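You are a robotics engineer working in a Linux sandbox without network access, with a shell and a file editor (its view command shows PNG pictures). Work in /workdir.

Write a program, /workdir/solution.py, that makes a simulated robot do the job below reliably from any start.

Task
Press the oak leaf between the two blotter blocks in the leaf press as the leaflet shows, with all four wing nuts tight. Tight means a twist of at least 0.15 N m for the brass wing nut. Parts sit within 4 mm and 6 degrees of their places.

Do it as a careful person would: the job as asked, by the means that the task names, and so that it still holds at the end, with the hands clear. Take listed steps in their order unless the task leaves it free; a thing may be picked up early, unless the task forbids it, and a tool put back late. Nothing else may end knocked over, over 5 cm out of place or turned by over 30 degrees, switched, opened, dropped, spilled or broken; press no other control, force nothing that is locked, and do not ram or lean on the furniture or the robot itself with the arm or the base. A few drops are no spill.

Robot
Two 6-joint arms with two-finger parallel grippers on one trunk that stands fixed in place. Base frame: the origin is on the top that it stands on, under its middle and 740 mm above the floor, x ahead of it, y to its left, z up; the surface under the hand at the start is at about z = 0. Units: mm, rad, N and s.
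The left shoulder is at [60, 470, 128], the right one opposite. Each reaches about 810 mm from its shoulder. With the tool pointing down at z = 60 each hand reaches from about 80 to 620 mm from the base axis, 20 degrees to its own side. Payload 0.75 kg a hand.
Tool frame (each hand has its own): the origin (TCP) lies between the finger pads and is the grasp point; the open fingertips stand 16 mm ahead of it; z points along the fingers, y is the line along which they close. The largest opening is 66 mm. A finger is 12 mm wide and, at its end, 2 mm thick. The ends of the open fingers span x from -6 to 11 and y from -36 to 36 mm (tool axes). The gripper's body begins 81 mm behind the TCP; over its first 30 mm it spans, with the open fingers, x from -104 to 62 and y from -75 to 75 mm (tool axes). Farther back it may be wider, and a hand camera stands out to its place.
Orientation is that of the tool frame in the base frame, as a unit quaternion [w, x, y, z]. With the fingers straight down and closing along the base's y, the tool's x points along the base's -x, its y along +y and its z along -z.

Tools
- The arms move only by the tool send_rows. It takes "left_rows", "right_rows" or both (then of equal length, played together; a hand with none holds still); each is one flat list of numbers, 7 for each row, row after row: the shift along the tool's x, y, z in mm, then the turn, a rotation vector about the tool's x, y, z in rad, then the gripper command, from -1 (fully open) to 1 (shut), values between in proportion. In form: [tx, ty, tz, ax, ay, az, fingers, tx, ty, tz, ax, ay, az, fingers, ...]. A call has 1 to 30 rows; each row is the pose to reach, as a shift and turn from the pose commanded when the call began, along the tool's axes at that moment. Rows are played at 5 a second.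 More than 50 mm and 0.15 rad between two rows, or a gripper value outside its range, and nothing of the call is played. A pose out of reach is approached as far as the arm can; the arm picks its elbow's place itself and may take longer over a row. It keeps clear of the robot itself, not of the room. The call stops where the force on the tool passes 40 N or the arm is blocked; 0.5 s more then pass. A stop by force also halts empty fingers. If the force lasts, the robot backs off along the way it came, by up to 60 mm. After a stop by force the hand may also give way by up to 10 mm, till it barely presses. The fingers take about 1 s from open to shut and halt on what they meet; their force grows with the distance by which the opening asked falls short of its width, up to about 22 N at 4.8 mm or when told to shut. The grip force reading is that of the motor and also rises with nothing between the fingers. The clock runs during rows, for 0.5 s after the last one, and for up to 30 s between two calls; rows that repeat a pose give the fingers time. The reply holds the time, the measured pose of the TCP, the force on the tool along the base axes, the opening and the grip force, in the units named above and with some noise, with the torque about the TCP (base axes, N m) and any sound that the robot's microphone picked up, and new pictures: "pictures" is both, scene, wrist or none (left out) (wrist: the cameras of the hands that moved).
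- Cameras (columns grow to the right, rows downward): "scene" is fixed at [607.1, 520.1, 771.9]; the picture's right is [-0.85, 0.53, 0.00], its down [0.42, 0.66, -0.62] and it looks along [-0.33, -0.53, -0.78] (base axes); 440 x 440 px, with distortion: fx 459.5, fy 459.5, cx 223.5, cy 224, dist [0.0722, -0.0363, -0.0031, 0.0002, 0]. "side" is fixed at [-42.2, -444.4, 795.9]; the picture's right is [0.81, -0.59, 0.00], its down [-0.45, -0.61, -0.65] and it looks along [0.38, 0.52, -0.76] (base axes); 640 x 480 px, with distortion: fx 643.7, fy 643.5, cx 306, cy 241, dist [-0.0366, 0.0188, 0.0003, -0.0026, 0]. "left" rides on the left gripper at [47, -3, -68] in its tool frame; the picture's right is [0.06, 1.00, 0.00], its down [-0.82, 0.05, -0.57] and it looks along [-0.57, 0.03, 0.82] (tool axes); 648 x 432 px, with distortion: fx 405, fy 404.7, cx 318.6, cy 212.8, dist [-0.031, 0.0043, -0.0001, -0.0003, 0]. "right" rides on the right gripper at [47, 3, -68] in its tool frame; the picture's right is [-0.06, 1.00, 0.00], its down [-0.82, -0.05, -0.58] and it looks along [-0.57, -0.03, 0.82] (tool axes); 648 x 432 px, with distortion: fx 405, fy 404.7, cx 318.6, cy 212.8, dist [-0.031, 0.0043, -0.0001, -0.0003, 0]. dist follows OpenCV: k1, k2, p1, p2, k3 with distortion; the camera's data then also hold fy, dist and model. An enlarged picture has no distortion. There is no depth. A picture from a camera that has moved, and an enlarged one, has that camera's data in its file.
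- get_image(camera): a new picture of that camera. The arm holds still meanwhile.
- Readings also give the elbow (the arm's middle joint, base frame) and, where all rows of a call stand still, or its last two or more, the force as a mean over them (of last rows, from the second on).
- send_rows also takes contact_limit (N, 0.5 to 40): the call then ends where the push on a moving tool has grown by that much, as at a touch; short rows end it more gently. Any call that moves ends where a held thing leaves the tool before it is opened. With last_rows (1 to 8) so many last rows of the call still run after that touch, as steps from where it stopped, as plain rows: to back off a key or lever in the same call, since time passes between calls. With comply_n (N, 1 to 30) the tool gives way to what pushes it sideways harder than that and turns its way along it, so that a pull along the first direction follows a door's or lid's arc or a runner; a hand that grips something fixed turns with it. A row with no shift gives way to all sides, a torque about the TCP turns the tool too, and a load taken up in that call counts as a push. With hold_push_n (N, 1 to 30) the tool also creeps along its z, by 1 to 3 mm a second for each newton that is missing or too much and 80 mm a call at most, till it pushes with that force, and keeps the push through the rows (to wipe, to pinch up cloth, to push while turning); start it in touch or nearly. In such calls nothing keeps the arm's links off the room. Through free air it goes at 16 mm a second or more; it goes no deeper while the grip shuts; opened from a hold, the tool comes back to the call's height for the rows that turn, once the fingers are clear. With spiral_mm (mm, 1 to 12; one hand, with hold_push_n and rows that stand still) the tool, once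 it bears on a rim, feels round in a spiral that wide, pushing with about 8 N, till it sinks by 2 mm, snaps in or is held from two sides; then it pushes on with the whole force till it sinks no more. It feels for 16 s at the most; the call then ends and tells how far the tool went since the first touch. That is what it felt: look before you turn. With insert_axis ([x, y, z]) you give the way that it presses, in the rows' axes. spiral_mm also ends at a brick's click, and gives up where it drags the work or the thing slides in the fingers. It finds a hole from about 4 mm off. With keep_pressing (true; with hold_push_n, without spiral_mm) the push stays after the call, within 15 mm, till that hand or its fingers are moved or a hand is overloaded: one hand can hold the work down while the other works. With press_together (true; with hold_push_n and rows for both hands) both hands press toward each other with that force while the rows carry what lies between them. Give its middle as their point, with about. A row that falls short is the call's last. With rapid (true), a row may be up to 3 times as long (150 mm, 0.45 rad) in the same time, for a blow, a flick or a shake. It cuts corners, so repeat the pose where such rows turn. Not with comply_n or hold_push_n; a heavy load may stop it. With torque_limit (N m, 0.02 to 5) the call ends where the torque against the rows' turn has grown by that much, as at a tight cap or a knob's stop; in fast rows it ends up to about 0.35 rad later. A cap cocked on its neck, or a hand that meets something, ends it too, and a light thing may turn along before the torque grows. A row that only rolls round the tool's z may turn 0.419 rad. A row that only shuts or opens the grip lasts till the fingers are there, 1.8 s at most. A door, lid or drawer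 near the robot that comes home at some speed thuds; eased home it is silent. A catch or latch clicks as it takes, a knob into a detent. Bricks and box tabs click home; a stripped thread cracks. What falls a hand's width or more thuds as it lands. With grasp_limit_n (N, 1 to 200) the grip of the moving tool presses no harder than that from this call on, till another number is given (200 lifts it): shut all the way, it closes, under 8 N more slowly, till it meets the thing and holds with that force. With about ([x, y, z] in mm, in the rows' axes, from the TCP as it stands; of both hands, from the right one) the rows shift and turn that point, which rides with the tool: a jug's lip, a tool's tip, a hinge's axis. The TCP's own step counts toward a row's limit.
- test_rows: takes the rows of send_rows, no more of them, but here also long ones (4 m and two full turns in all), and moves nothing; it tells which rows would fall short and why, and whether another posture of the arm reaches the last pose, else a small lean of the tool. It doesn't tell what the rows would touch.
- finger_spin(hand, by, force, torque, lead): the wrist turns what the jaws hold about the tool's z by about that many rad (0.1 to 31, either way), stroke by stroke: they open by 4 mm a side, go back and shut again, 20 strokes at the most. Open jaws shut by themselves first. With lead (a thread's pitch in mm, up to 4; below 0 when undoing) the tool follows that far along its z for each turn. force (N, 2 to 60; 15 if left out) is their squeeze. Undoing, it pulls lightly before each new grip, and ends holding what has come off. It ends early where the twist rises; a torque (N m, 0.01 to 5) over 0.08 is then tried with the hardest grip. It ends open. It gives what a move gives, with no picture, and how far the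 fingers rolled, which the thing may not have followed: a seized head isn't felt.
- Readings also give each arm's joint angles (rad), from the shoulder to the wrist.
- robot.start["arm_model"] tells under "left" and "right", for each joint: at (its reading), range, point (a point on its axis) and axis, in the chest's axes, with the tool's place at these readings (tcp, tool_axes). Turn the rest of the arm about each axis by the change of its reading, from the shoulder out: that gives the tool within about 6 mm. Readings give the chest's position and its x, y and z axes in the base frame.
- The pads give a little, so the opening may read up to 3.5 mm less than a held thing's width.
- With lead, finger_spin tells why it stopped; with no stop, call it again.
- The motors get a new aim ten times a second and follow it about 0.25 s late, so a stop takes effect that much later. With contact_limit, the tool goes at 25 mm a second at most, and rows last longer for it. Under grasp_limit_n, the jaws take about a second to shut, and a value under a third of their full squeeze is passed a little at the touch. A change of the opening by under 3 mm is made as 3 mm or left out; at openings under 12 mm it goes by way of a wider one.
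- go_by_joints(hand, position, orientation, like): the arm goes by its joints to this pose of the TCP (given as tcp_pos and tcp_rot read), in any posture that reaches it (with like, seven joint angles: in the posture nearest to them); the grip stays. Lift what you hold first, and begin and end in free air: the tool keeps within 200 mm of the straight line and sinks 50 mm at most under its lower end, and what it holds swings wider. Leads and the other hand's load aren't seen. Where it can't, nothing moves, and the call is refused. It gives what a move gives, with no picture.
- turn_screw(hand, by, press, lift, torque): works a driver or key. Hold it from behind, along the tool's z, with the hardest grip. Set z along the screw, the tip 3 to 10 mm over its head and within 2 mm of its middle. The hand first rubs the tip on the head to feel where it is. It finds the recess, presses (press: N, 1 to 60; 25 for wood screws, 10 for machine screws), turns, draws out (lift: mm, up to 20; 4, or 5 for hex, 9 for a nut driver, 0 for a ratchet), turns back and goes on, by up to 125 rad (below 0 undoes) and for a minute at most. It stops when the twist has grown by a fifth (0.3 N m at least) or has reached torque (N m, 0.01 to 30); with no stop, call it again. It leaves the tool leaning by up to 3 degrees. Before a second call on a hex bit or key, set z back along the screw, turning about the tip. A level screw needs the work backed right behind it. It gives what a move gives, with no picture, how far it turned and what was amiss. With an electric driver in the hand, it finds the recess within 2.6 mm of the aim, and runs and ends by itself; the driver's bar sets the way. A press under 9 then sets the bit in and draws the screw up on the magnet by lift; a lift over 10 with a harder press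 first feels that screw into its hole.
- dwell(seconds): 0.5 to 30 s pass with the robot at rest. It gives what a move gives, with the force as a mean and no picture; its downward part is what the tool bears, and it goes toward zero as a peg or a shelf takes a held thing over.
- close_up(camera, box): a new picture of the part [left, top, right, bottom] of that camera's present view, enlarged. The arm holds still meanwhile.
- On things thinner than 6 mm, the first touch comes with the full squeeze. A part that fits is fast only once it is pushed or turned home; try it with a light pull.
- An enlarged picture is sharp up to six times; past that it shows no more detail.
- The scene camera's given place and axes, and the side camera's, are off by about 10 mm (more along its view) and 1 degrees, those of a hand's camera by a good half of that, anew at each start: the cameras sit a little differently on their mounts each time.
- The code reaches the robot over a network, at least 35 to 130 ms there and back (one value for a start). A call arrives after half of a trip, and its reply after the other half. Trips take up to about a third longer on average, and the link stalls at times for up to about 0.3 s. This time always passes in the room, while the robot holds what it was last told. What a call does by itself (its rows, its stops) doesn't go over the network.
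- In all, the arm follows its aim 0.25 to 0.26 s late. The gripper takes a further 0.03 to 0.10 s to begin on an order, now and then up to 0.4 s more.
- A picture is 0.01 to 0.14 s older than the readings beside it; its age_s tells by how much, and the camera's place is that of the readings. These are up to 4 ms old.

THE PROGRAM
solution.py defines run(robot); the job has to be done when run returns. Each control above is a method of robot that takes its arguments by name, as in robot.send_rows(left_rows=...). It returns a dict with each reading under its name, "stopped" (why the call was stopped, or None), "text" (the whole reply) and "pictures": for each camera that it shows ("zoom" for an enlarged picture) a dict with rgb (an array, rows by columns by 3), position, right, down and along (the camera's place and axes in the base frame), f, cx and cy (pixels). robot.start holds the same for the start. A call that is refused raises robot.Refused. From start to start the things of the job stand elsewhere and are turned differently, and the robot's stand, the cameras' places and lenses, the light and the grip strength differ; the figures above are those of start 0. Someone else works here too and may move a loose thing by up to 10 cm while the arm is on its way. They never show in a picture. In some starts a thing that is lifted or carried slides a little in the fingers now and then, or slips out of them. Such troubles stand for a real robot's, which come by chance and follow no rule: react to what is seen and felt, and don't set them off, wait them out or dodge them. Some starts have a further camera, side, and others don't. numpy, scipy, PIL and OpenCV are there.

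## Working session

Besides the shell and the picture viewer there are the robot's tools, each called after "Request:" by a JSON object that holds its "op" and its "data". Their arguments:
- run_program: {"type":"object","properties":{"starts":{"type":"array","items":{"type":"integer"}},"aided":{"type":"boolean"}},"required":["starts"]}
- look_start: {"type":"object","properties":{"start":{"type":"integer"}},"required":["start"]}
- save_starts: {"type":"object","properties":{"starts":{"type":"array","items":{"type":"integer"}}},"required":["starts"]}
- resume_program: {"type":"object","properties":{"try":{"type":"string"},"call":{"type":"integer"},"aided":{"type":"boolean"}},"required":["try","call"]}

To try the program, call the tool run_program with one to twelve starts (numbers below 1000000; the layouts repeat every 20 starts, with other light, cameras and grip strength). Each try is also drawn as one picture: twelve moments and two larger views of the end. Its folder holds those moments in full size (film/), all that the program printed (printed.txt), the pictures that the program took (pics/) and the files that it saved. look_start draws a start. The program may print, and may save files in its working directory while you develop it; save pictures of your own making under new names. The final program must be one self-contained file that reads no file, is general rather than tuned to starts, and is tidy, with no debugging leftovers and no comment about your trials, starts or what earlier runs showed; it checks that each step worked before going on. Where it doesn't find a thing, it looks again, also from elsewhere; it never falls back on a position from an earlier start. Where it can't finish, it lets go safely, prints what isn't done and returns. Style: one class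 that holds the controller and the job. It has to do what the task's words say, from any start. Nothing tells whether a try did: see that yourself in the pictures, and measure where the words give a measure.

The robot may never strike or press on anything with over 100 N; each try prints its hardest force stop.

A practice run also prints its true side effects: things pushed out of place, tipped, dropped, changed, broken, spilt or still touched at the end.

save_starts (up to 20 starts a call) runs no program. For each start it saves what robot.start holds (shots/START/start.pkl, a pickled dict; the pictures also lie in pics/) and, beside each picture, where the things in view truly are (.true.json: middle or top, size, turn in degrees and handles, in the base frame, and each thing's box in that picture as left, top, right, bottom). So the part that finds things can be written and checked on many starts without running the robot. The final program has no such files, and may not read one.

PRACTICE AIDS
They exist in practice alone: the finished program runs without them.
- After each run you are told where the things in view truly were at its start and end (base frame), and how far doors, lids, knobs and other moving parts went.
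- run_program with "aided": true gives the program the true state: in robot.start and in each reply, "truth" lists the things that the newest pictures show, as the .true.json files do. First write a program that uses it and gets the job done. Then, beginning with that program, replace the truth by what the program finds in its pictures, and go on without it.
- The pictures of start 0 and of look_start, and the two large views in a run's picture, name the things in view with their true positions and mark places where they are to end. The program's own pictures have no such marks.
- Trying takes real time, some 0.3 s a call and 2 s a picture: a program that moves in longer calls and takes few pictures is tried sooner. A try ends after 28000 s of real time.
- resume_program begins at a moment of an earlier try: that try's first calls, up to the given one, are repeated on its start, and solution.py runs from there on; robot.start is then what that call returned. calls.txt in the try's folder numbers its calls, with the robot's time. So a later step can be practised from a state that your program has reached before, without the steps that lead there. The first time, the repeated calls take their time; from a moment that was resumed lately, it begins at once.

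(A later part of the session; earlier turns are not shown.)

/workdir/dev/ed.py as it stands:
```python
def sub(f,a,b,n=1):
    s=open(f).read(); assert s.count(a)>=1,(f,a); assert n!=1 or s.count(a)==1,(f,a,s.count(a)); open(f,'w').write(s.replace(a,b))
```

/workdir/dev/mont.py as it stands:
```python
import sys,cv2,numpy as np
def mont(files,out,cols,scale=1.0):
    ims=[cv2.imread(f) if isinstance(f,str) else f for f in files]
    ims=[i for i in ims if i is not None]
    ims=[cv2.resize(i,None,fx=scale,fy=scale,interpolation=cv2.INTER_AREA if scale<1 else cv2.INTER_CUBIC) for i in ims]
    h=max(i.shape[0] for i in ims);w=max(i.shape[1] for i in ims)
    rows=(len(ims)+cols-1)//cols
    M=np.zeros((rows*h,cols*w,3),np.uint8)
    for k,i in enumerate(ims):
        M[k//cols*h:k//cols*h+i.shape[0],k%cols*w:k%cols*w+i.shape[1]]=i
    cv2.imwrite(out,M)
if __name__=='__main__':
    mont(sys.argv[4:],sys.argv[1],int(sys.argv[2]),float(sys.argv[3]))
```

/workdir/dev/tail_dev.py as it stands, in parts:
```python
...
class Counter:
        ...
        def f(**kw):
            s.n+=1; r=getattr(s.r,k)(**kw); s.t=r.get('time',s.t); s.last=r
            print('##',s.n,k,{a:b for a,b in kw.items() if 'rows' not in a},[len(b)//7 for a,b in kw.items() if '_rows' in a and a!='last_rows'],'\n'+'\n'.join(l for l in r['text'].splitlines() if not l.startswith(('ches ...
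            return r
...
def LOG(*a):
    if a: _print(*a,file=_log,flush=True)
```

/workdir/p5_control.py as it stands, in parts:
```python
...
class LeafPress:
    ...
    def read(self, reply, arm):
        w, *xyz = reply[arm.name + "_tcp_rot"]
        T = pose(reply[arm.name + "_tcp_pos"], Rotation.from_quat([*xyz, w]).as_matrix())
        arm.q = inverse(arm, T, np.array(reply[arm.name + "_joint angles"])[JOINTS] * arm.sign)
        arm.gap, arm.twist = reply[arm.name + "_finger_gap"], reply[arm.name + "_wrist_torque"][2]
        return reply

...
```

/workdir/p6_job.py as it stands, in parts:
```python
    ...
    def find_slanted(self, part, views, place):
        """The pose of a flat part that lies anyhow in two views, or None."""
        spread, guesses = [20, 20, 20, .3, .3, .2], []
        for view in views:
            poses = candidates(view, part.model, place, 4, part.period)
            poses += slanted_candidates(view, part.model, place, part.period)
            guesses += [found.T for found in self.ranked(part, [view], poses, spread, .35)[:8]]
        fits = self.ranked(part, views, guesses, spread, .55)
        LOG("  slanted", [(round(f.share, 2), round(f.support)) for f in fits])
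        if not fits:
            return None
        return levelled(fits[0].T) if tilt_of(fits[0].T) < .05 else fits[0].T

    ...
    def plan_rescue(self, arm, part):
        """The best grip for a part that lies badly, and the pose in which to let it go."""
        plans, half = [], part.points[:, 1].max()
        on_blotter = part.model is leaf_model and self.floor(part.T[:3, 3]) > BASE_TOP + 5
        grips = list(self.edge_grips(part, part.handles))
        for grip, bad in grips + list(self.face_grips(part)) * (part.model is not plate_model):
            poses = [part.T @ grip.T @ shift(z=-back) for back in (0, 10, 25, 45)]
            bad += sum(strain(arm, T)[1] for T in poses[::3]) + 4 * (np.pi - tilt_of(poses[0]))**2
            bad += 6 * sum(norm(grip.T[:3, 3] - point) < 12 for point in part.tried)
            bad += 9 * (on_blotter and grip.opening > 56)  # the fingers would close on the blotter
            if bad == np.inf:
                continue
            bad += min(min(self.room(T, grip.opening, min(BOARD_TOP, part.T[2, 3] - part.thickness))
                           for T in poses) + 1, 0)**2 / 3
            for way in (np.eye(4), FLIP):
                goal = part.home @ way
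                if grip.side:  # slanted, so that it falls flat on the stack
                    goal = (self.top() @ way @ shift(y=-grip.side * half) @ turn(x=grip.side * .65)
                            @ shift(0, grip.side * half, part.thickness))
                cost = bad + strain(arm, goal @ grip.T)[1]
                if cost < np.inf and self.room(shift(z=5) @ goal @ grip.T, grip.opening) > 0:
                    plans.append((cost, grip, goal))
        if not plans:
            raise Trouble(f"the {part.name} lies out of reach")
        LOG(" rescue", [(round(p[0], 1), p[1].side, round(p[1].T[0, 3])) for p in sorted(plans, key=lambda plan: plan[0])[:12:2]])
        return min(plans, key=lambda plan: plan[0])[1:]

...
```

```bash
cd /workdir && cut -c1-170 runs/049_start23/log.txt | head -120; ls runs/049_start23 | tr '\n' ' '
```

```text
== survey [] call 0 t 0 real 0 cpu 1
misfit0 0.537312579604437 11 [303.02 113.24  29.99 150.97   0.  ]
misfit 0.5372471824668233 11 [303.05 113.25  30.   150.98   0.  ]
== take_stock [] call 33 t 86 real 89 cpu 17
lower blotter [266.63 318.42  28.63  89.56   0.  ]
leaf [356.71 318.3   21.27 -90.32   0.  ]
  slanted [(np.float64(0.95), 201), (np.float64(0.96), 194), (np.float64(0.96), 194)]
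upper blotter [447.55 317.14  21.62  90.12  27.2 ]
== add_part ['lower blotter'] call 41 t 102 real 116 cpu 26
lower blotter [266.8  318.24  30.31  89.63   0.  ]
 refit 1.0 63 [ 0.57  0.   -0.72  0.03  0.18 -0.01]
 at [-0.02  0.02 -1.55]
 gap 55.5 56
 held lower blotter 1.0 [ 0.31 -0.1   0.39  0.38  0.34 -0.  ] 55.5
 aside 1.0 42 [-2.31  1.9  -0.3 ]
 held lower blotter 1.0 [ 0.26  0.09  0.03 -0.47  0.04 -0.  ] 55.5
 press 0.92 80 [ 0.89  0.23 -1.02 -0.07]
 put [ 0.11  0.34 -0.45 -0.03  0.02 -0.14]
 press 0.97 118 [-0.21 -0.22 -0.3   0.02]
 check 1.0 [-0.11  0.3   0.38 -0.17]
== add_part ['leaf'] call 65 t 140 real 149 cpu 28
leaf [356.65 317.82  21.87 -90.35   0.  ]
 refit 0.86 95 [-0.84  0.09  1.16  0.19  0.05  0.  ]
 at [-0.02  0.61 -0.7 ]
 gap 51.5 52
DROP leaf 13 17 [344.8  153.64  97.4   43.75 179.81] 0.0
Trying again: dropped leaf
 find press 0.95 171 [302.89 112.97  30.46 150.95   0.  ]
== add_part ['leaf'] call 88 t 182 real 182 cpu 29
  slanted [(np.float64(0.96), 309), (np.float64(0.96), 309), (np.float64(0.96), 309), (np.float64(0.96), 309), (np.float64(0.96), 309), (np.float64(0.96), 309), (np.float
leaf [335.73 192.75  11.52 -34.29   0.  ]
 rescue [(np.float64(14.4), 0, -9), (np.float64(16.5), 0, -11), (np.float64(20.1), 0, -19), (np.float64(22.0), 0, -13), (np.float64(25.1), 0, -21), (np.float64(29.7), 0, 
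 refit 0.9 127 [-1.19 -0.5   0.41  0.17  0.59 -0.12]
 at [-1.02  0.16 -5.99]
 gap 0.0 43
Trying again: the fingers missed the leaf
 find press 0.93 192 [301.18 110.87  30.32 151.73   0.  ]
== add_part ['leaf'] call 117 t 234 real 249 cpu 44
  slanted [(np.float64(0.97), 311), (np.float64(0.97), 311), (np.float64(0.97), 311), (np.float64(0.97), 311), (np.float64(0.97), 311), (np.float64(0.97), 311), (np.float
leaf [335.31 192.18  11.65 -34.25   0.  ]
 rescue [(np.float64(14.2), 0, -21), (np.float64(16.6), 0, -11), (np.float64(17.4), 0, -19), (np.float64(19.8), 0, -9), (np.float64(20.2), 0, -13), (np.float64(24.6), 0, 
 refit 0.93 92 [ 0.7  -0.19  0.35 -0.08 -0.58 -0.08]
 at [ 2.63  0.72 -5.02]
 gap 0.0 43
Trying again: the fingers missed the leaf
 find press 0.87 193 [300.17 107.44  30.16 151.4    0.  ]
== add_part ['leaf'] call 150 t 310 real 342 cpu 63
  slanted [(np.float64(0.93), 300), (np.float64(0.93), 300), (np.float64(0.93), 300), (np.float64(0.93), 300), (np.float64(0.93), 300), (np.float64(0.93), 300), (np.float
leaf [332.24 182.67  11.1  -27.01   0.  ]
 rescue [(np.float64(41.9), 0, 40), (np.float64(43.5), 0, 32), (np.float64(46.3), 0, -9), (np.float64(46.7), 0, 43), (np.float64(48.3), 0, -6), (np.float64(48.7), 0, 35)]
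 refit 0.86 70 [-1.62 -0.32 -0.05  0.23 -0.27  0.01]
Trying again: the left arm was stopped: stopped in row 4 (left hand): the force on the tool passed its limit at 49 N (the readings are from after the stop); the commanded
 find press 0.92 170 [300.35 107.43  30.18 151.31   0.  ]
== add_part ['leaf'] call 168 t 350 real 396 cpu 80
  slanted [(np.float64(0.93), 300), (np.float64(0.93), 300), (np.float64(0.93), 300), (np.float64(0.93), 300), (np.float64(0.93), 300), (np.float64(0.93), 300), (np.float
leaf [332.04 182.51  11.33 -27.03   0.  ]
 rescue [(np.float64(46.5), 0, -9), (np.float64(48.0), 0, 40), (np.float64(49.6), 0, 32), (np.float64(50.8), 0, -6), (np.float64(54.0), 0, -17), (np.float64(54.5), 0, 43)
 refit 0.9 127 [-0.82 -0.05  0.45  0.05  0.41 -0.05]
Trying again: the left arm was stopped: stopped in row 4 (left hand): the force on the tool passed its limit at 51 N (the readings are from after the stop); the commanded
 find press 0.93 169 [300.32 107.37  30.28 151.31   0.  ]
== add_part ['leaf'] call 186 t 387 real 450 cpu 95
  slanted [(np.float64(0.93), 300), (np.float64(0.93), 300), (np.float64(0.93), 300), (np.float64(0.93), 300), (np.float64(0.93), 300), (np.float64(0.93), 300), (np.float
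leaf [332.07 182.73  11.19 -27.02   0.  ]
 rescue [(np.float64(48.8), 0, 40), (np.float64(50.4), 0, 32), (np.float64(53.2), 0, -9), (np.float64(53.6), 0, 43), (np.float64(54.6), 0, 35), (np.float64(54.9), 0, 35)]
 refit 0.85 69 [-1.04 -0.19 -0.3  -0.09 -0.31 -0.06]
Trying again: the left arm was stopped: stopped in row 4 (left hand): the force on the tool passed its limit at 49 N (the readings are from after the stop); the commanded
 find press 0.91 170 [300.64 107.24  30.07 151.27   0.  ]
== add_part ['leaf'] call 204 t 424 real 497 cpu 110
  slanted [(np.float64(0.94), 302), (np.float64(0.94), 302), (np.float64(0.94), 302), (np.float64(0.94), 302), (np.float64(0.94), 302), (np.float64(0.94), 302), (np.float
leaf [332.36 182.55  11.45 -26.99   0.  ]
 rescue [(np.float64(51.7), 0, -9), (np.float64(53.2), 0, 40), (np.float64(54.8), 0, 32), (np.float64(55.4), 0, -6), (np.float64(55.7), 0, 18), (np.float64(57.1), 0, 28)]
 refit 0.9 126 [-1.51 -0.01  0.81 -0.01  0.53 -0.09]
Trying again: the left arm was stopped: stopped in row 4 (left hand): the force on the tool passed its limit at 53 N (the readings are from after the stop); the commanded
 find press 0.92 169 [300.5  107.13  30.25 151.29   0.  ]
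== add_part ['leaf'] call 222 t 461 real 547 cpu 125
  slanted [(np.float64(0.93), 299), (np.float64(0.93), 299), (np.float64(0.93), 299), (np.float64(0.93), 299), (np.float64(0.93), 299), (np.float64(0.93), 299), (np.float
leaf [332.16 182.59  11.32 -27.01   0.  ]
 rescue [(np.float64(54.5), 0, 40), (np.float64(54.8), 0, 40), (np.float64(56.1), 0, 32), (np.float64(56.5), 0, 32), (np.float64(56.6), 0, 10), (np.float64(58.3), 0, 15)]
 refit 0.89 73 [-1.2  -0.18 -0.22 -0.03 -0.37 -0.12]
Trying again: the left arm was stopped: stopped in row 4 (left hand): the force on the tool passed its limit at 46 N (the readings are from after the stop); the commanded
Not done: the leaf is not in the press; the upper blotter is not in the press; the top plate is not in the press; 4 wing nuts are not tight
c0.pkl c117.pkl c150.pkl c168.pkl c186.pkl c204.pkl c222.pkl c33.pkl c41.pkl c65.pkl c88.pkl calls.txt film film.png log.txt pics printed.txt solution.py texts.txt v009.jpg v009.npz v012.jpg v012.npz v015.jpg v015.npz v017.jpg v017.npz v019.jpg v019.npz v021.jpg v021.npz v025.jpg v025.npz v027.jpg v027.npz v029.jpg v029.npz v031.jpg v031.npz v033.jpg v033.npz v035.jpg v035.npz v037.jpg v037.npz v039.jpg v039.npz v041.jpg v041.npz v043.jpg v043.npz v045.jpg v045.npz v054.jpg v054.npz v056.jpg v056.npz v065.jpg v065.npz v067.jpg v067.npz v069.jpg v069.npz v088.jpg v088.npz v090.jpg v090.npz v092.jpg v092.npz v094.jpg v094.npz v117.jpg v117.npz v119.jpg v119.npz v121.jpg v121.npz v124.jpg v124.npz v150.jpg v150.npz v152.jpg v152.npz v154.jpg v154.npz v156.jpg v156.npz v168.jpg v168.npz v170.jpg v170.npz v172.jpg v172.npz v174.jpg v174.npz v186.jpg v186.npz v188.jpg v188.npz v190.jpg v190.npz v192.jpg v192.npz v204.jpg v204.npz v206.jpg v206.npz v208.jpg v208.npz v210.jpg v210.npz v222.jpg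 v222.npz v224.jpg v224.npz v226.jpg v226.npz v228.jpg v228.npz 
```

```bash
cd /workdir && python3 dev/mont.py /tmp/m.png 3 0.75 runs/049_start32/v056.jpg runs/049_start32/v058.jpg runs/049_start32/v149.jpg runs/049_start32/v151.jpg runs/049_start32/v153.jpg runs/049_start32/v155.jpg
```

```text
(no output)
```

View /tmp/m.png

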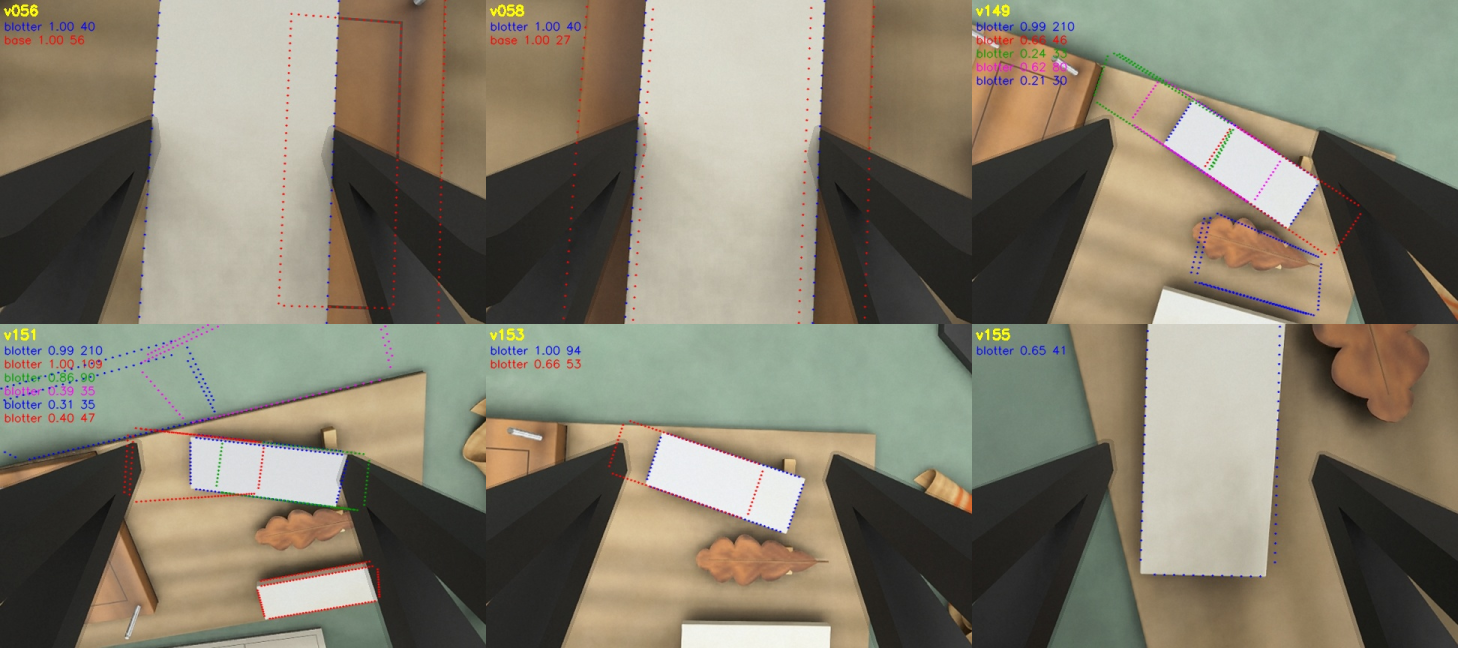

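```bash
cd /workdir && python3 - <<'E'
exec(open('dev/ed.py').read())
sub('p6_job.py','LOG("  slanted", [(round(f.share, 2), round(f.support)) for f in fits])','LOG("  slanted", ["%.2f %d" % (f.share, f.support) for f in fits[:4]])')
sub('p6_job.py','[(round(p[0], 1), p[1].side, round(p[1].T[0, 3])) for p in sorted','["%.1f %d %d" % (p[0], p[1].side, p[1].T[0, 3]) for p in sorted')
E
cat > dev/lg.sh <<'E'
#!/bin/bash
# usage: lg.sh RUN [before]  -- the lines before each trouble
grep -v slanted runs/$1/log.txt | sed 's/np.float64//g' | cut -c1-130 | grep -B${2:-4} -E "Trying again|DROP|Not done|not taken"
E
chmod +x dev/lg.sh; for s in 22 26; do echo "#### $s"; dev/lg.sh 049_start$s 4; done
```

```text
#### 22
lower blotter [394.2  256.33  31.67  91.18   0.  ]
 refit 1.0 61 [ 0.79  0.39 -1.12  0.04  0.05 -0.15]
 at [ 0.16 -0.02 -0.56]
 gap 55.4 56
DROP lower blotter 13 23 [ 296.73  170.36  107.79 -171.28  179.8 ] 0.0
Trying again: dropped lower blotter
--
leaf [303.97 255.51  22.7  -88.98   0.  ]
 refit 0.89 93 [-0.71  0.16  1.49 -0.16  0.58 -0.01]
 at [ 0.23 -0.05 -1.3 ]
 gap 51.2 52
DROP leaf 8 20 [289.   185.71  86.37 122.99 179.59] 0.0
Trying again: dropped leaf
--
 press 0.93 88 [ 1.07  0.7  -1.52  0.15]
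 put [0.59 0.49 0.3  0.02 0.33 0.  ]
 press 0.95 120 [-0.29 -0.09  0.16 -0.04]
 check 0.96 [-4.78  0.65  0.39 -1.55]
Trying again: the leaf does not sit in its place
--
 rescue [((1.1), 0, -9), ((1.8), 0, -17), ((2.8), 0, -6), ((3.2), 0, -6), ((3.6), 0, -11), ((3.8), 0, -14)]
 refit 0.95 128 [-0.65 -0.64 -2.06  0.07  0.44 -0.08]
 at [-1.06 -2.58 -3.17]
 gap 0.0 43
Trying again: the fingers missed the leaf
--
leaf [317.15  86.11  41.98   1.81   0.  ]
 rescue [((5.9), 0, -21), ((7.6), 0, -9), ((8.2), 0, -23), ((8.6), 0, -23), ((9.1), 0, -11), ((9.4), 0, -19)]
 refit 0.88 80 [ 0.93 -0.88 -0.91  0.12 -0.62 -0.01]
 at [ 2.84  0.03 -3.17]
Trying again: the left arm was stopped: stopped in row 2 (left hand): the held thing left the tool; the commanded pose is now the 
--
 rescue [((7.1), 0, -9), ((10.2), 0, -6), ((11.7), 0, -21), ((12.8), 0, 8), ((13.1), 0, 43), ((13.3), 0, 8)]
 refit 0.75 100 [-1.01 -0.83 -0.48  0.03  0.1  -0.08]
 at [-0.62 -1.1  -1.95]
 gap 30.2 43
Trying again: the fingers missed the leaf
--
leaf [304.81 254.18  22.47 -88.9    0.  ]
 find press 0.97 177 [250.84  84.02  30.39 173.92   0.  ]
 press 0.97 179 [ 0.14 -0.22 -0.05 -0.01]
 check 0.98 [-3.1   1.47  0.22 -0.66]
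Trying again: the lower blotter does not sit in its place
--
lower blotter [393.36 257.07  31.13  91.26   0.  ]
 refit 1.0 61 [ 0.17  0.14 -0.43 -0.17  0.07 -0.13]
 at [0.24 0.09 0.47]
 gap 55.4 56
DROP lower blotter 3 25 [386.41 245.19 108.34  89.26 179.73] 0.0
Trying again: dropped lower blotter
--
lower blotter [394.18 255.46  31.68  90.88   0.  ]
 refit 1.0 61 [ 0.46  0.01 -0.87 -0.08  0.09 -0.05]
 at [-0.16  0.11 -1.06]
 gap 55.4 56
Trying again: the left arm was stopped: stopped in row 21 (left hand): the held thing left the tool; the commanded pose is now the
--
 rescue [((0.2), 0, -4), ((1.3), 0, 4), ((1.6), 0, 4), ((1.7), 0, -6), ((2.0), 0, -26), ((2.1), 0, 18)]
 refit 1.0 61 [ 0.8   0.15 -1.08  0.05 -0.03  0.31]
 at [ 0.32  0.09 -0.9 ]
 gap 55.4 56
Trying again: the left arm was stopped: stopped in row 13 (left hand): the held thing left the tool; the commanded pose is now the
--
leaf [303.91 254.07  22.93 -87.14   0.  ]
 refit 0.88 92 [-0.98 -0.08  1.16  0.07  0.43 -0.15]
 at [-0.62 -0.1  -0.69]
 gap 51.2 52
DROP leaf 7 20 [292.37 193.89  83.97  31.64 179.98] 0.0
Trying again: dropped leaf
--
top plate [ 239.19 -220.27   33.24   91.04    0.  ]
 refit 0.73 84 [-1.42  1.09 -1.22 -0.1   0.14  0.03]
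 at [ 0.05 -0.1  -0.14]
 gap 31.1 31
DROP top plate 12 20 [248.2   26.31 136.37  72.47 162.62] 0.0
Trying again: dropped top plate
--
  nut? 0.98 0.9 [ 390.18 -183.77   15.01   21.83   89.76]
 pick right False False [ 395.43 -192.79   25.84  -18.61  169.43] 35.8
 at [ 1.55 -0.34 -5.8 ]
 gap 10.4 35.8
Trying again: the fingers missed the wing nut
#### 26
 check 0.97 [0.82 0.01 0.88 0.1 ]
== add_part ['upper blotter'] call 100 t 195 real 207 cpu 37
upper blotter [206.5  219.88  14.09  89.9   20.76]
 refit 0.42 26 [-5.65 -1.54  0.81  0.06  0.21  0.31]
Trying again: the upper blotter has moved
--
upper blotter [213.69 223.23  31.17  90.49   0.  ]
 refit 1.0 59 [ 0.22  0.08 -0.77 -0.    0.27 -0.25]
 at [ 0.38 -0.48 -0.83]
 gap 55.4 56
DROP upper blotter 7 12 [ 216.76   64.35  103.55 -143.28  179.9 ] 0.0
Trying again: dropped upper blotter
--
 press 0.7 53 [-1.75 -0.08 -1.8  -0.01]
 put [-0.06 -0.32 -0.91 -0.15  0.41  0.23]
 press 0.78 95 [ 1.95  0.34  0.13 -0.04]
 check 1.0 [-2.33 -0.48  0.34  0.18]
Trying again: the upper blotter does not sit in its place
--
top plate [ 238.84 -251.43   35.07   90.42    0.  ]
 refit 0.82 117 [-1.67  0.34 -0.3   0.19 -0.76  0.01]
 at [0.07 0.08 0.04]
 gap 31.6 31
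DROP top plate 5 18 [ 243.96 -183.48  136.79   27.89  179.42] 0.0
Trying again: dropped top plate
--
 at [ 1.55  0.56 -2.68]
 gap 35.1 35.8
 held wing nut 0.98 [ 0.51 -0.08 -0.34 -1.78 -0.42 -1.7 ] 35.1
 stand [ 307.89   -5.1    75.38 -133.47    0.  ] [318.41 -14.38  83.1  138.35  92.17] (array([ 0.67,  0.92,  1.26,  1.44,  1.7 , -
DROP wing nut 26 33 [318.78 -17.73 115.7  140.95  93.29] 0.8
Trying again: dropped wing nut
--
 at [ 0.65  0.82 -2.37]
 gap 35.1 35.8
 held wing nut 0.81 [ 0.19 -0.69 -0.22  0.08 -0.13 -3.46] 35.1
 stand [ 233.04  -55.54   75.38 -118.84    0.  ] [244.86 -61.03  88.26 154.84 109.56] (array([ 0.75,  0.69,  1.48,  1.07,  1.68, -
DROP wing nut 10 18 [ 283.45 -106.69  103.59  163.48  130.  ] 0.0
Trying again: dropped wing nut
```

```bash
cd /workdir && for s in 34 35; do echo "#### $s"; dev/lg.sh 049_start$s 4; done; grep -n -A3 "take_stock" runs/049_start26/log.txt | cut -c1-150; sed -n 1,8p runs/049_start26/log.txt | cut -c1-200;  grep -n -A3 "call 100 " runs/049_start26/log.txt | cut -c1-150; ls runs/049_start26 | grep jpg | head -32 | tr '\n' ' '
```

```text
#### 34
upper blotter [440.6  284.86  29.65  90.25   0.  ]
 refit 1.0 62 [-0.19 -0.79 -0.74  0.16  0.19 -0.09]
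 at [-0.46 -0.5  -0.34]
 gap 55.5 56
DROP upper blotter 16 30 [328.01 172.27 108.72  99.53 179.7 ] 0.2
Trying again: dropped upper blotter
--
 press 0.97 74 [-1.07 -0.73 -1.07 -0.12]
 put [-0.11  0.4   2.48  0.21  0.   -0.09]
 press 0.96 123 [0.39 0.14 0.16 0.06]
 check 0.92 [ 1.79 -2.17  0.55  1.34]
Trying again: the upper blotter does not sit in its place
--
upper blotter [441.88 285.52  30.38  90.93   0.  ]
 refit 1.0 61 [ 0.19  0.1  -1.42  0.17  0.21 -0.21]
 at [-0.43 -0.24 -0.19]
 gap 55.5 56
Trying again: the left arm was stopped: stopped in row 23 (left hand): the held thing left the tool; the commanded pose is now the
--
 at [ 0.09  0.16 -0.54]
 gap 35.2 35.8
 held wing nut 0.86 [-0.21 -2.15  0.05 -0.56 -0.   -1.94] 35.2
 stand [260.1   29.04  74.02  73.97   0.  ] [248.2   32.3   86.43 -13.98 110.17] (array([ 1.56,  0.89,  1.07, -1.16,  1.64,  2.02]
DROP wing nut 20 51 [ 323.66 -124.15  118.64 -166.    145.89] 0.0
Trying again: dropped wing nut
--
  nut? 0.91 0.93 [ 388.54 -151.01   18.71   90.57    2.19]
== add_nut [] call 371 t 622 real 654 cpu 94
nut [ 315.51 -146.51   14.78   64.69   92.33]
  nut? 0.81 0.61 [ 315.41 -148.2    14.07   90.69   93.8 ]
Trying again: a wing nut is not where it was
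--
  nut? 0.92 0.75 [ 315.3  -146.73   15.88   95.54   91.89]
 pick right False False [ 327.4  -150.84   24.97  -72.51  154.28] 35.8
 at [ 2.81  2.04 -7.26]
 gap 0.0 35.8
Trying again: the fingers missed the wing nut
--
 pick left True False [241.75 102.98  87.43   0.   180.  ] 35.8
 at [0.18 0.56 0.2 ]
 gap 35.2 35.8
 held wing nut 0.97 [ 0.05  0.69  0.79 -1.59  1.77  0.15] 35.2
DROP wing nut 14 18 [ 365.36  163.71  127.69 -153.2   179.76] 0.0
Trying again: dropped wing nut
#### 35
top plate [ 277.62 -174.84   36.04   90.07    0.  ]
 refit 0.79 97 [-1.06  0.23 -2.37 -0.26 -0.24 -0.5 ]
 at [-0.34  0.17 -0.5 ]
 gap 31.3 31
DROP top plate 7 18 [293.89 -84.45 135.97  32.68 171.74] 0.0
Trying again: dropped top plate
--
 at [ 0.41  0.06 -0.24]
 gap 35.3 35.8
 held wing nut 0.86 [ 2.59 -1.7   1.08 -0.71  3.59  5.5 ] 35.3
 stand [263.38  -6.08  73.54  79.82   0.  ] [251.53  -3.32  85.45  -9.84 110.79] (array([ 1.55,  0.76,  1.32, -1.15,  1.58,  2.2 ]
DROP wing nut 11 19 [274.7  -33.32 103.29 -18.84 131.92] 0.0
Trying again: dropped wing nut
--
 pick right True False [ 454.35 -136.1    34.83    0.    180.  ] 35.8
 at [0.17 0.53 0.41]
 gap 35.3 35.8
 held wing nut 0.99 [-0.95 -0.66  0.53 -0.62  0.67  0.74] 35.3
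DROP wing nut 30 36 [206.5  -17.99 124.5   66.97 179.53] 0.0
Trying again: dropped wing nut
--
 press 0.58 21 [-0.02 -0.24  0.    0.02]
 held wing nut 0.95 [ 0.04 -0.04 -0.08  0.04  0.3  -0.24] 35.3
 press 0.69 34 [ 0.04 -0.08  0.   -0.02]
 stud 0 0.88 [-0.45 -0.45  0.09]
Trying again: a wing nut sits askew in the fingers
4:== take_stock [] call 32 t 82 real 88 cpu 16
5-lower blotter [393.33 224.34  31.3   90.68   0.  ]
6-leaf [303.22 223.38  23.1  -89.41   0.  ]
7-  slanted [(np.float64(0.75), 202), (np.float64(0.75), 202), (np.float64(0.75), 202), (np.float64(0.75), 202), (np.float64(0.75), 202), (np.float64(
== survey [] call 0 t 0 real 0 cpu 1
misfit0 0.6226362030243613 11 [249.74   2.48  30.62  31.45   0.  ]
misfit 0.6237609476032548 11 [249.77   2.47  30.62  31.45   0.  ]
== take_stock [] call 32 t 82 real 88 cpu 16
lower blotter [393.33 224.34  31.3   90.68   0.  ]
leaf [303.22 223.38  23.1  -89.41   0.  ]
  slanted [(np.float64(0.75), 202), (np.float64(0.75), 202), (np.float64(0.75), 202), (np.float64(0.75), 202), (np.float64(0.75), 202), (np.float64(0.75), 202), (np.float64(0.74), 201), (np.float64(0.
upper blotter [394.34 223.4   25.58  90.27  10.61]
34:== add_part ['upper blotter'] call 100 t 195 real 207 cpu 37
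35-  slanted [(np.float64(0.79), 71)]
36-upper blotter [206.5  219.88  14.09  89.9   20.76]
37- refit 0.42 26 [-5.65 -1.54  0.81  0.06  0.21  0.31]
v009.jpg v012.jpg v014.jpg v016.jpg v018.jpg v020.jpg v024.jpg v026.jpg v028.jpg v030.jpg v032.jpg v035.jpg v037.jpg v039.jpg v041.jpg v043.jpg v045.jpg v048.jpg v057.jpg v059.jpg v070.jpg v072.jpg v074.jpg v083.jpg v085.jpg v100.jpg v102.jpg v104.jpg v106.jpg v115.jpg v117.jpg v119.jpg 
```

```bash
cd /workdir && python3 dev/mont.py /tmp/m.png 3 0.75 runs/049_start26/v0{35,37,39,41}.jpg runs/049_start26/v10{2,4}.jpg runs/049_start23/v0{35,39,41}.jpg
```

```text
(no output)
```

View /tmp/m.png

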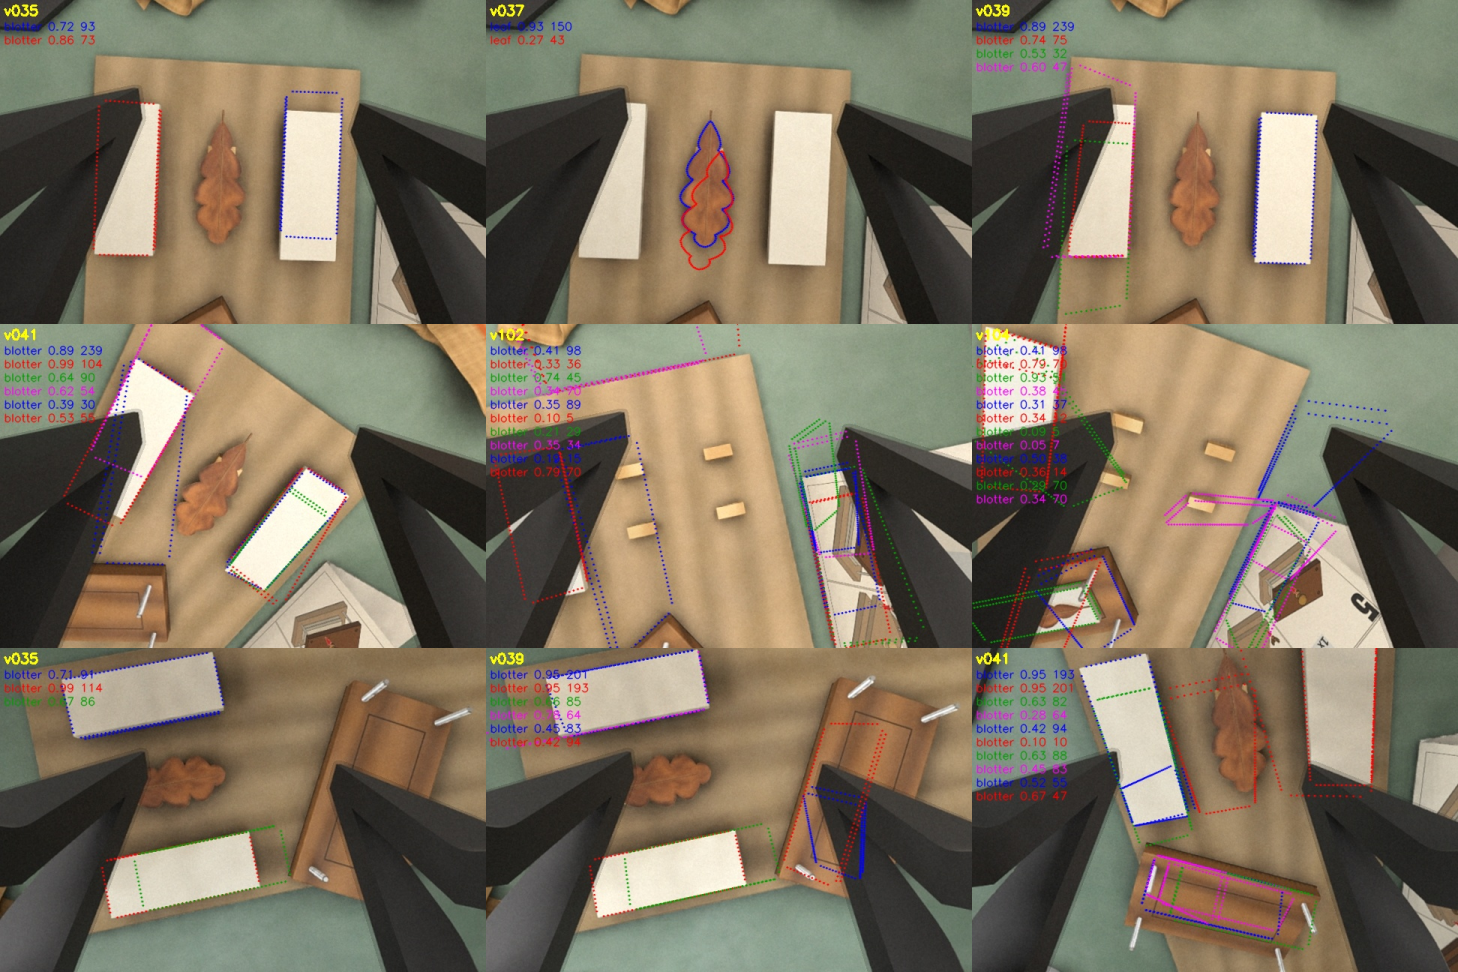

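```bash
cd /workdir && grep -v slanted runs/049_start35/log.txt | cut -c1-120 | sed -n 1,75p; cat runs/049_start35/printed.txt | tail -30 | cut -c1-200
```

```text
== survey [] call 0 t 0 real 0 cpu 1
misfit0 0.5929534705937728 11 [346.26  26.49  29.92 169.23   0.  ]
misfit 0.5936559751013295 11 [346.25  26.5   29.92 169.23   0.  ]
== take_stock [] call 32 t 81 real 83 cpu 17
lower blotter [258.36 300.34  28.31  89.62   0.  ]
leaf [348.8  300.09  20.84 -90.29   0.  ]
upper blotter [439.32 299.59  28.44  90.     0.  ]
== draw_near [] call 39 t 97 real 96 cpu 19
pull [-24.  -4.   0.] 0 left 598.0655333858699
 short [-14.14  -4.65  -0.  ]
 short [ 7.53  2.26 -0.  ]
 short [ 8.91  2.77 -0.  ]
 find press 0.97 329 [313.15  21.97  29.37 169.62   0.  ]
== add_part ['lower blotter'] call 57 t 125 real 125 cpu 19
lower blotter [257.75 300.42  29.12  89.62   0.  ]
 refit 1.0 59 [-0.73 -0.14 -0.37 -0.25  0.13  0.01]
 at [-0.24  0.59 -0.65]
 gap 55.4 56
 held lower blotter 0.98 [-0.49 -1.05  0.31 -0.42  0.27 -0.15] 55.4
 aside 1.0 21 [-1.03  2.2   0.07]
 held lower blotter 1.0 [0.08 0.   0.05 0.16 0.02 0.  ] 55.4
 press 0.82 61 [ 1.32  1.07 -0.71  0.  ]
 put [-0.27 -0.3  -1.02  0.03 -0.09 -0.17]
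 press 0.91 114 [-0.74 -0.83  0.3   0.04]
 check 1.0 [-0.15  0.07  0.2  -0.18]
== add_part ['leaf'] call 85 t 162 real 159 cpu 22
leaf [346.96 300.92  20.31 -90.25   0.  ]
 refit 0.84 83 [ 0.03  1.09  1.96  0.13  0.11 -0.25]
 at [ 0.19 -0.12 -0.06]
 gap 51.5 52
 held leaf 0.67 [ 0.37  0.4   0.77 -0.29  0.28  0.16] 51.5
 aside 1.0 7 [ 0.8  -0.52 -0.18]
 held leaf 0.69 [-0.05 -0.2   0.22  0.84  0.86  0.18] 51.5
 press 0.88 82 [ 1.22  0.13 -0.41 -0.2 ]
 put [ 0.43 -0.21  0.07  0.02  0.08  0.1 ]
 press 0.91 111 [-1.26 -0.44  0.25  0.2 ]
 check 1.0 [ 0.2   0.11  0.82 -0.26]
== add_part ['upper blotter'] call 109 t 198 real 198 cpu 24
upper blotter [437.1  301.8   27.77  89.69   0.  ]
 refit 1.0 59 [-0.6  -0.81  0.37 -0.21 -0.02 -0.03]
 at [-0.09 -0.05  0.03]
 gap 55.4 56
 held upper blotter 0.94 [-0.82 -0.2   0.3  -0.63  0.09  0.04] 55.4
 aside 1.0 10 [ 0.64 -0.   -0.19]
 held upper blotter 0.98 [ 0.03 -0.   -0.    0.02  0.05 -0.02] 55.4
 press 0.87 69 [ 1.07  0.77 -0.02 -0.05]
 put [-0.01 -0.05 -1.34 -0.03 -0.22  0.14]
 press 0.92 121 [-1.25 -0.6   0.04  0.05]
 check 1.0 [ 0.74 -0.17  0.1   0.1 ]
== add_part ['top plate'] call 134 t 235 real 234 cpu 27
 find press 0.96 149 [313.14  22.26  30.29 169.61   0.  ]
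top plate [ 277.62 -174.84   36.04   90.07    0.  ]
 refit 0.79 97 [-1.06  0.23 -2.37 -0.26 -0.24 -0.5 ]
 at [-0.34  0.17 -0.5 ]
 gap 31.3 31
DROP top plate 7 18 [293.89 -84.45 135.97  32.68 171.74] 0.0
Trying again: dropped top plate
 find press 0.95 195 [312.55  21.58  29.35 169.62   0.  ]
== add_part ['top plate'] call 159 t 277 real 269 cpu 30
top plate [ 281.25 -144.84   38.61  101.83    0.  ]
 rescue [(np.float64(0.2), 0, 4), (np.float64(0.5), 0, 3), (np.float64(0.7), 0, 3), (np.float64(0.9), 0, 2), (np.float64
 refit 0.79 113 [-0.71 -1.25  0.13  0.02 -2.66  0.01]
 at [ 0.03 -0.47 -0.  ]
 gap 31.3 31
 held top plate 0.85 [-0.61 -0.18 -0.4  -0.9  -3.26 -0.1 ] 31.3
== add_part ['top plate'] call 189 t 330 real 327 cpu 45
top plate [ 276.06 -173.62   34.83   90.3     0.  ]
 find press 0.95 229 [312.71  22.    29.6  169.69   0.  ]
 press 0.96 232 [ 0.1  -0.03  0.04  0.  ]
 check 1.0 [ 0.73 -0.5  -0.02 -0.02]
== add_part ['top plate'] call 198 t 360 real 370 cpu 61
 find press 0.96 231 [312.68  22.2   29.54 169.69   0.  ]
top plate [ 276.18 -174.15   34.08   90.21    0.  ]
 refit 0.81 95 [ 0.04  0.28 -0.34 -0.26  0.18 -0.35]
 at [-0.54  0.47 -0.51]
Trying again: dropped top plate
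Trying again: dropped wing nut
Trying again: dropped wing nut
Trying again: a wing nut sits askew in the fingers
The leaf is pressed.
```

```bash
cd /workdir && grep -v slanted runs/049_start35/log.txt | cut -c1-120 | sed -n 75,90p; for r in 046_start0 046_start10 046_start18 043_start9 049_start21 049_start27 049_start26 049_start34; do echo $r; grep -E "^ (over|in|seat|felt|plate) " runs/$r/log.txt | cut -c1-80; done
```

```text
 at [-0.54  0.47 -0.51]
 gap 31.3 31
 held top plate 0.78 [ 0.36 -0.07 -0.18 -0.42 -0.07  0.07] 31.3
 over [ 0.17  0.31 28.11  0.08  0.03  0.03]
 in [-0.13  0.13 20.81  0.08  0.02 -0.15]
 seat [-0.38 -0.86 20.58 -1.23  0.08 -0.04]
 felt [-1.88 -1.56 -0.75 -2.62  0.23 -0.07]
 plate 0.77 [-1.46 -1.45  0.29  0.04 -0.46  0.13]
== find_nuts [] call 230 t 415 real 431 cpu 65
  nut? 0.91 0.91 [ 365.66 -129.63   16.08   -7.86   93.58]
  nut? 0.92 0.83 [ 453.57 -216.36   18.31   89.62    1.85]
  nut? 0.92 0.92 [ 453.79 -135.48   19.26   89.37    2.24]
  nut? 0.88 0.93 [ 382.76 -216.02   20.58   89.54    1.16]
== add_nut [] call 232 t 421 real 438 cpu 67
nut [ 365.66 -129.63   16.08   -7.86   93.58]
  nut? 0.97 0.94 [ 367.4  -130.08   18.89  -13.44   90.97]
046_start0
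 over [-0.41 -0.06 23.72 -0.01  0.16  0.1 ]
 in [-0.75 -0.53 12.27 -0.22  0.41  0.01]
 seat [-0.39  0.38 -0.75 -0.11  0.29 -0.09]
 plate 0.78 [1.64 0.06 0.07 0.1  0.05 0.07]
046_start10
 over [ 0.53 -0.19 27.12 -0.13 -0.04  0.03]
 in [ 0.12 -0.56 20.3  -0.42  0.12  0.14]
 seat [ 0.35  0.55  1.1   0.09 -0.05  0.27]
 plate 0.77 [-0.38  0.77  0.41 -0.07 -0.42  0.01]
046_start18
 over [ 0.22  0.72 27.27 -0.33 -0.21  0.03]
 in [-0.47  0.13 16.87 -0.68 -0.12  0.11]
 seat [-0.45  1.07  2.16 -0.15 -0.17 -0.09]
 plate 0.8 [0.96 1.03 0.33 0.15 0.26 0.13]
043_start9
 over [-0.33  0.29 26.63  0.24  0.03  0.02]
 in [-1.06  0.22 15.54  0.32  0.1   0.01]
 seat [-0.97 -0.09  0.85  0.21  0.28 -0.21]
 plate 0.72 [ 0.04 -1.02  0.08  0.6   0.46 -0.04]
049_start21
 over [ 0.08  0.35 24.65  0.53  0.01 -0.09]
 in [-1.08 -0.36 14.12  0.53  0.22 -0.31]
 seat [-0.23 -0.36  4.55  0.18  0.09 -0.32]
 plate 0.75 [ 0.45 -1.22  0.09  0.82  0.19  0.04]
049_start27
 over [-0.77 -0.31 25.86  0.18  0.01  0.2 ]
 in [-1.34 -0.85 16.5   0.28  0.11  0.14]
 seat [-0.91  0.42  2.71  0.28  0.1   0.17]
 plate 0.73 [ 0.13 -0.29  0.02  0.28 -0.19 -0.02]
049_start26
 over [ 0.13 -0.24 26.81 -0.37  0.06 -0.15]
 in [ 0.25 -0.33 17.23 -0.18 -0.11 -0.17]
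 seat [-0.34  0.59  1.89 -0.24  0.04 -0.17]
 plate 0.81 [ 0.84  1.21  0.69 -0.58 -0.11  0.18]
049_start34
 over [-0.68 -0.52 26.35 -0.4   0.1   0.15]
 in [-1.57 -0.88 11.96 -0.7   0.39 -0.08]
 seat [-0.88 -0.2  -0.52 -0.19  0.15  0.02]
 plate 0.73 [ 0.2   0.77  1.01  0.04  0.43 -0.03]
```

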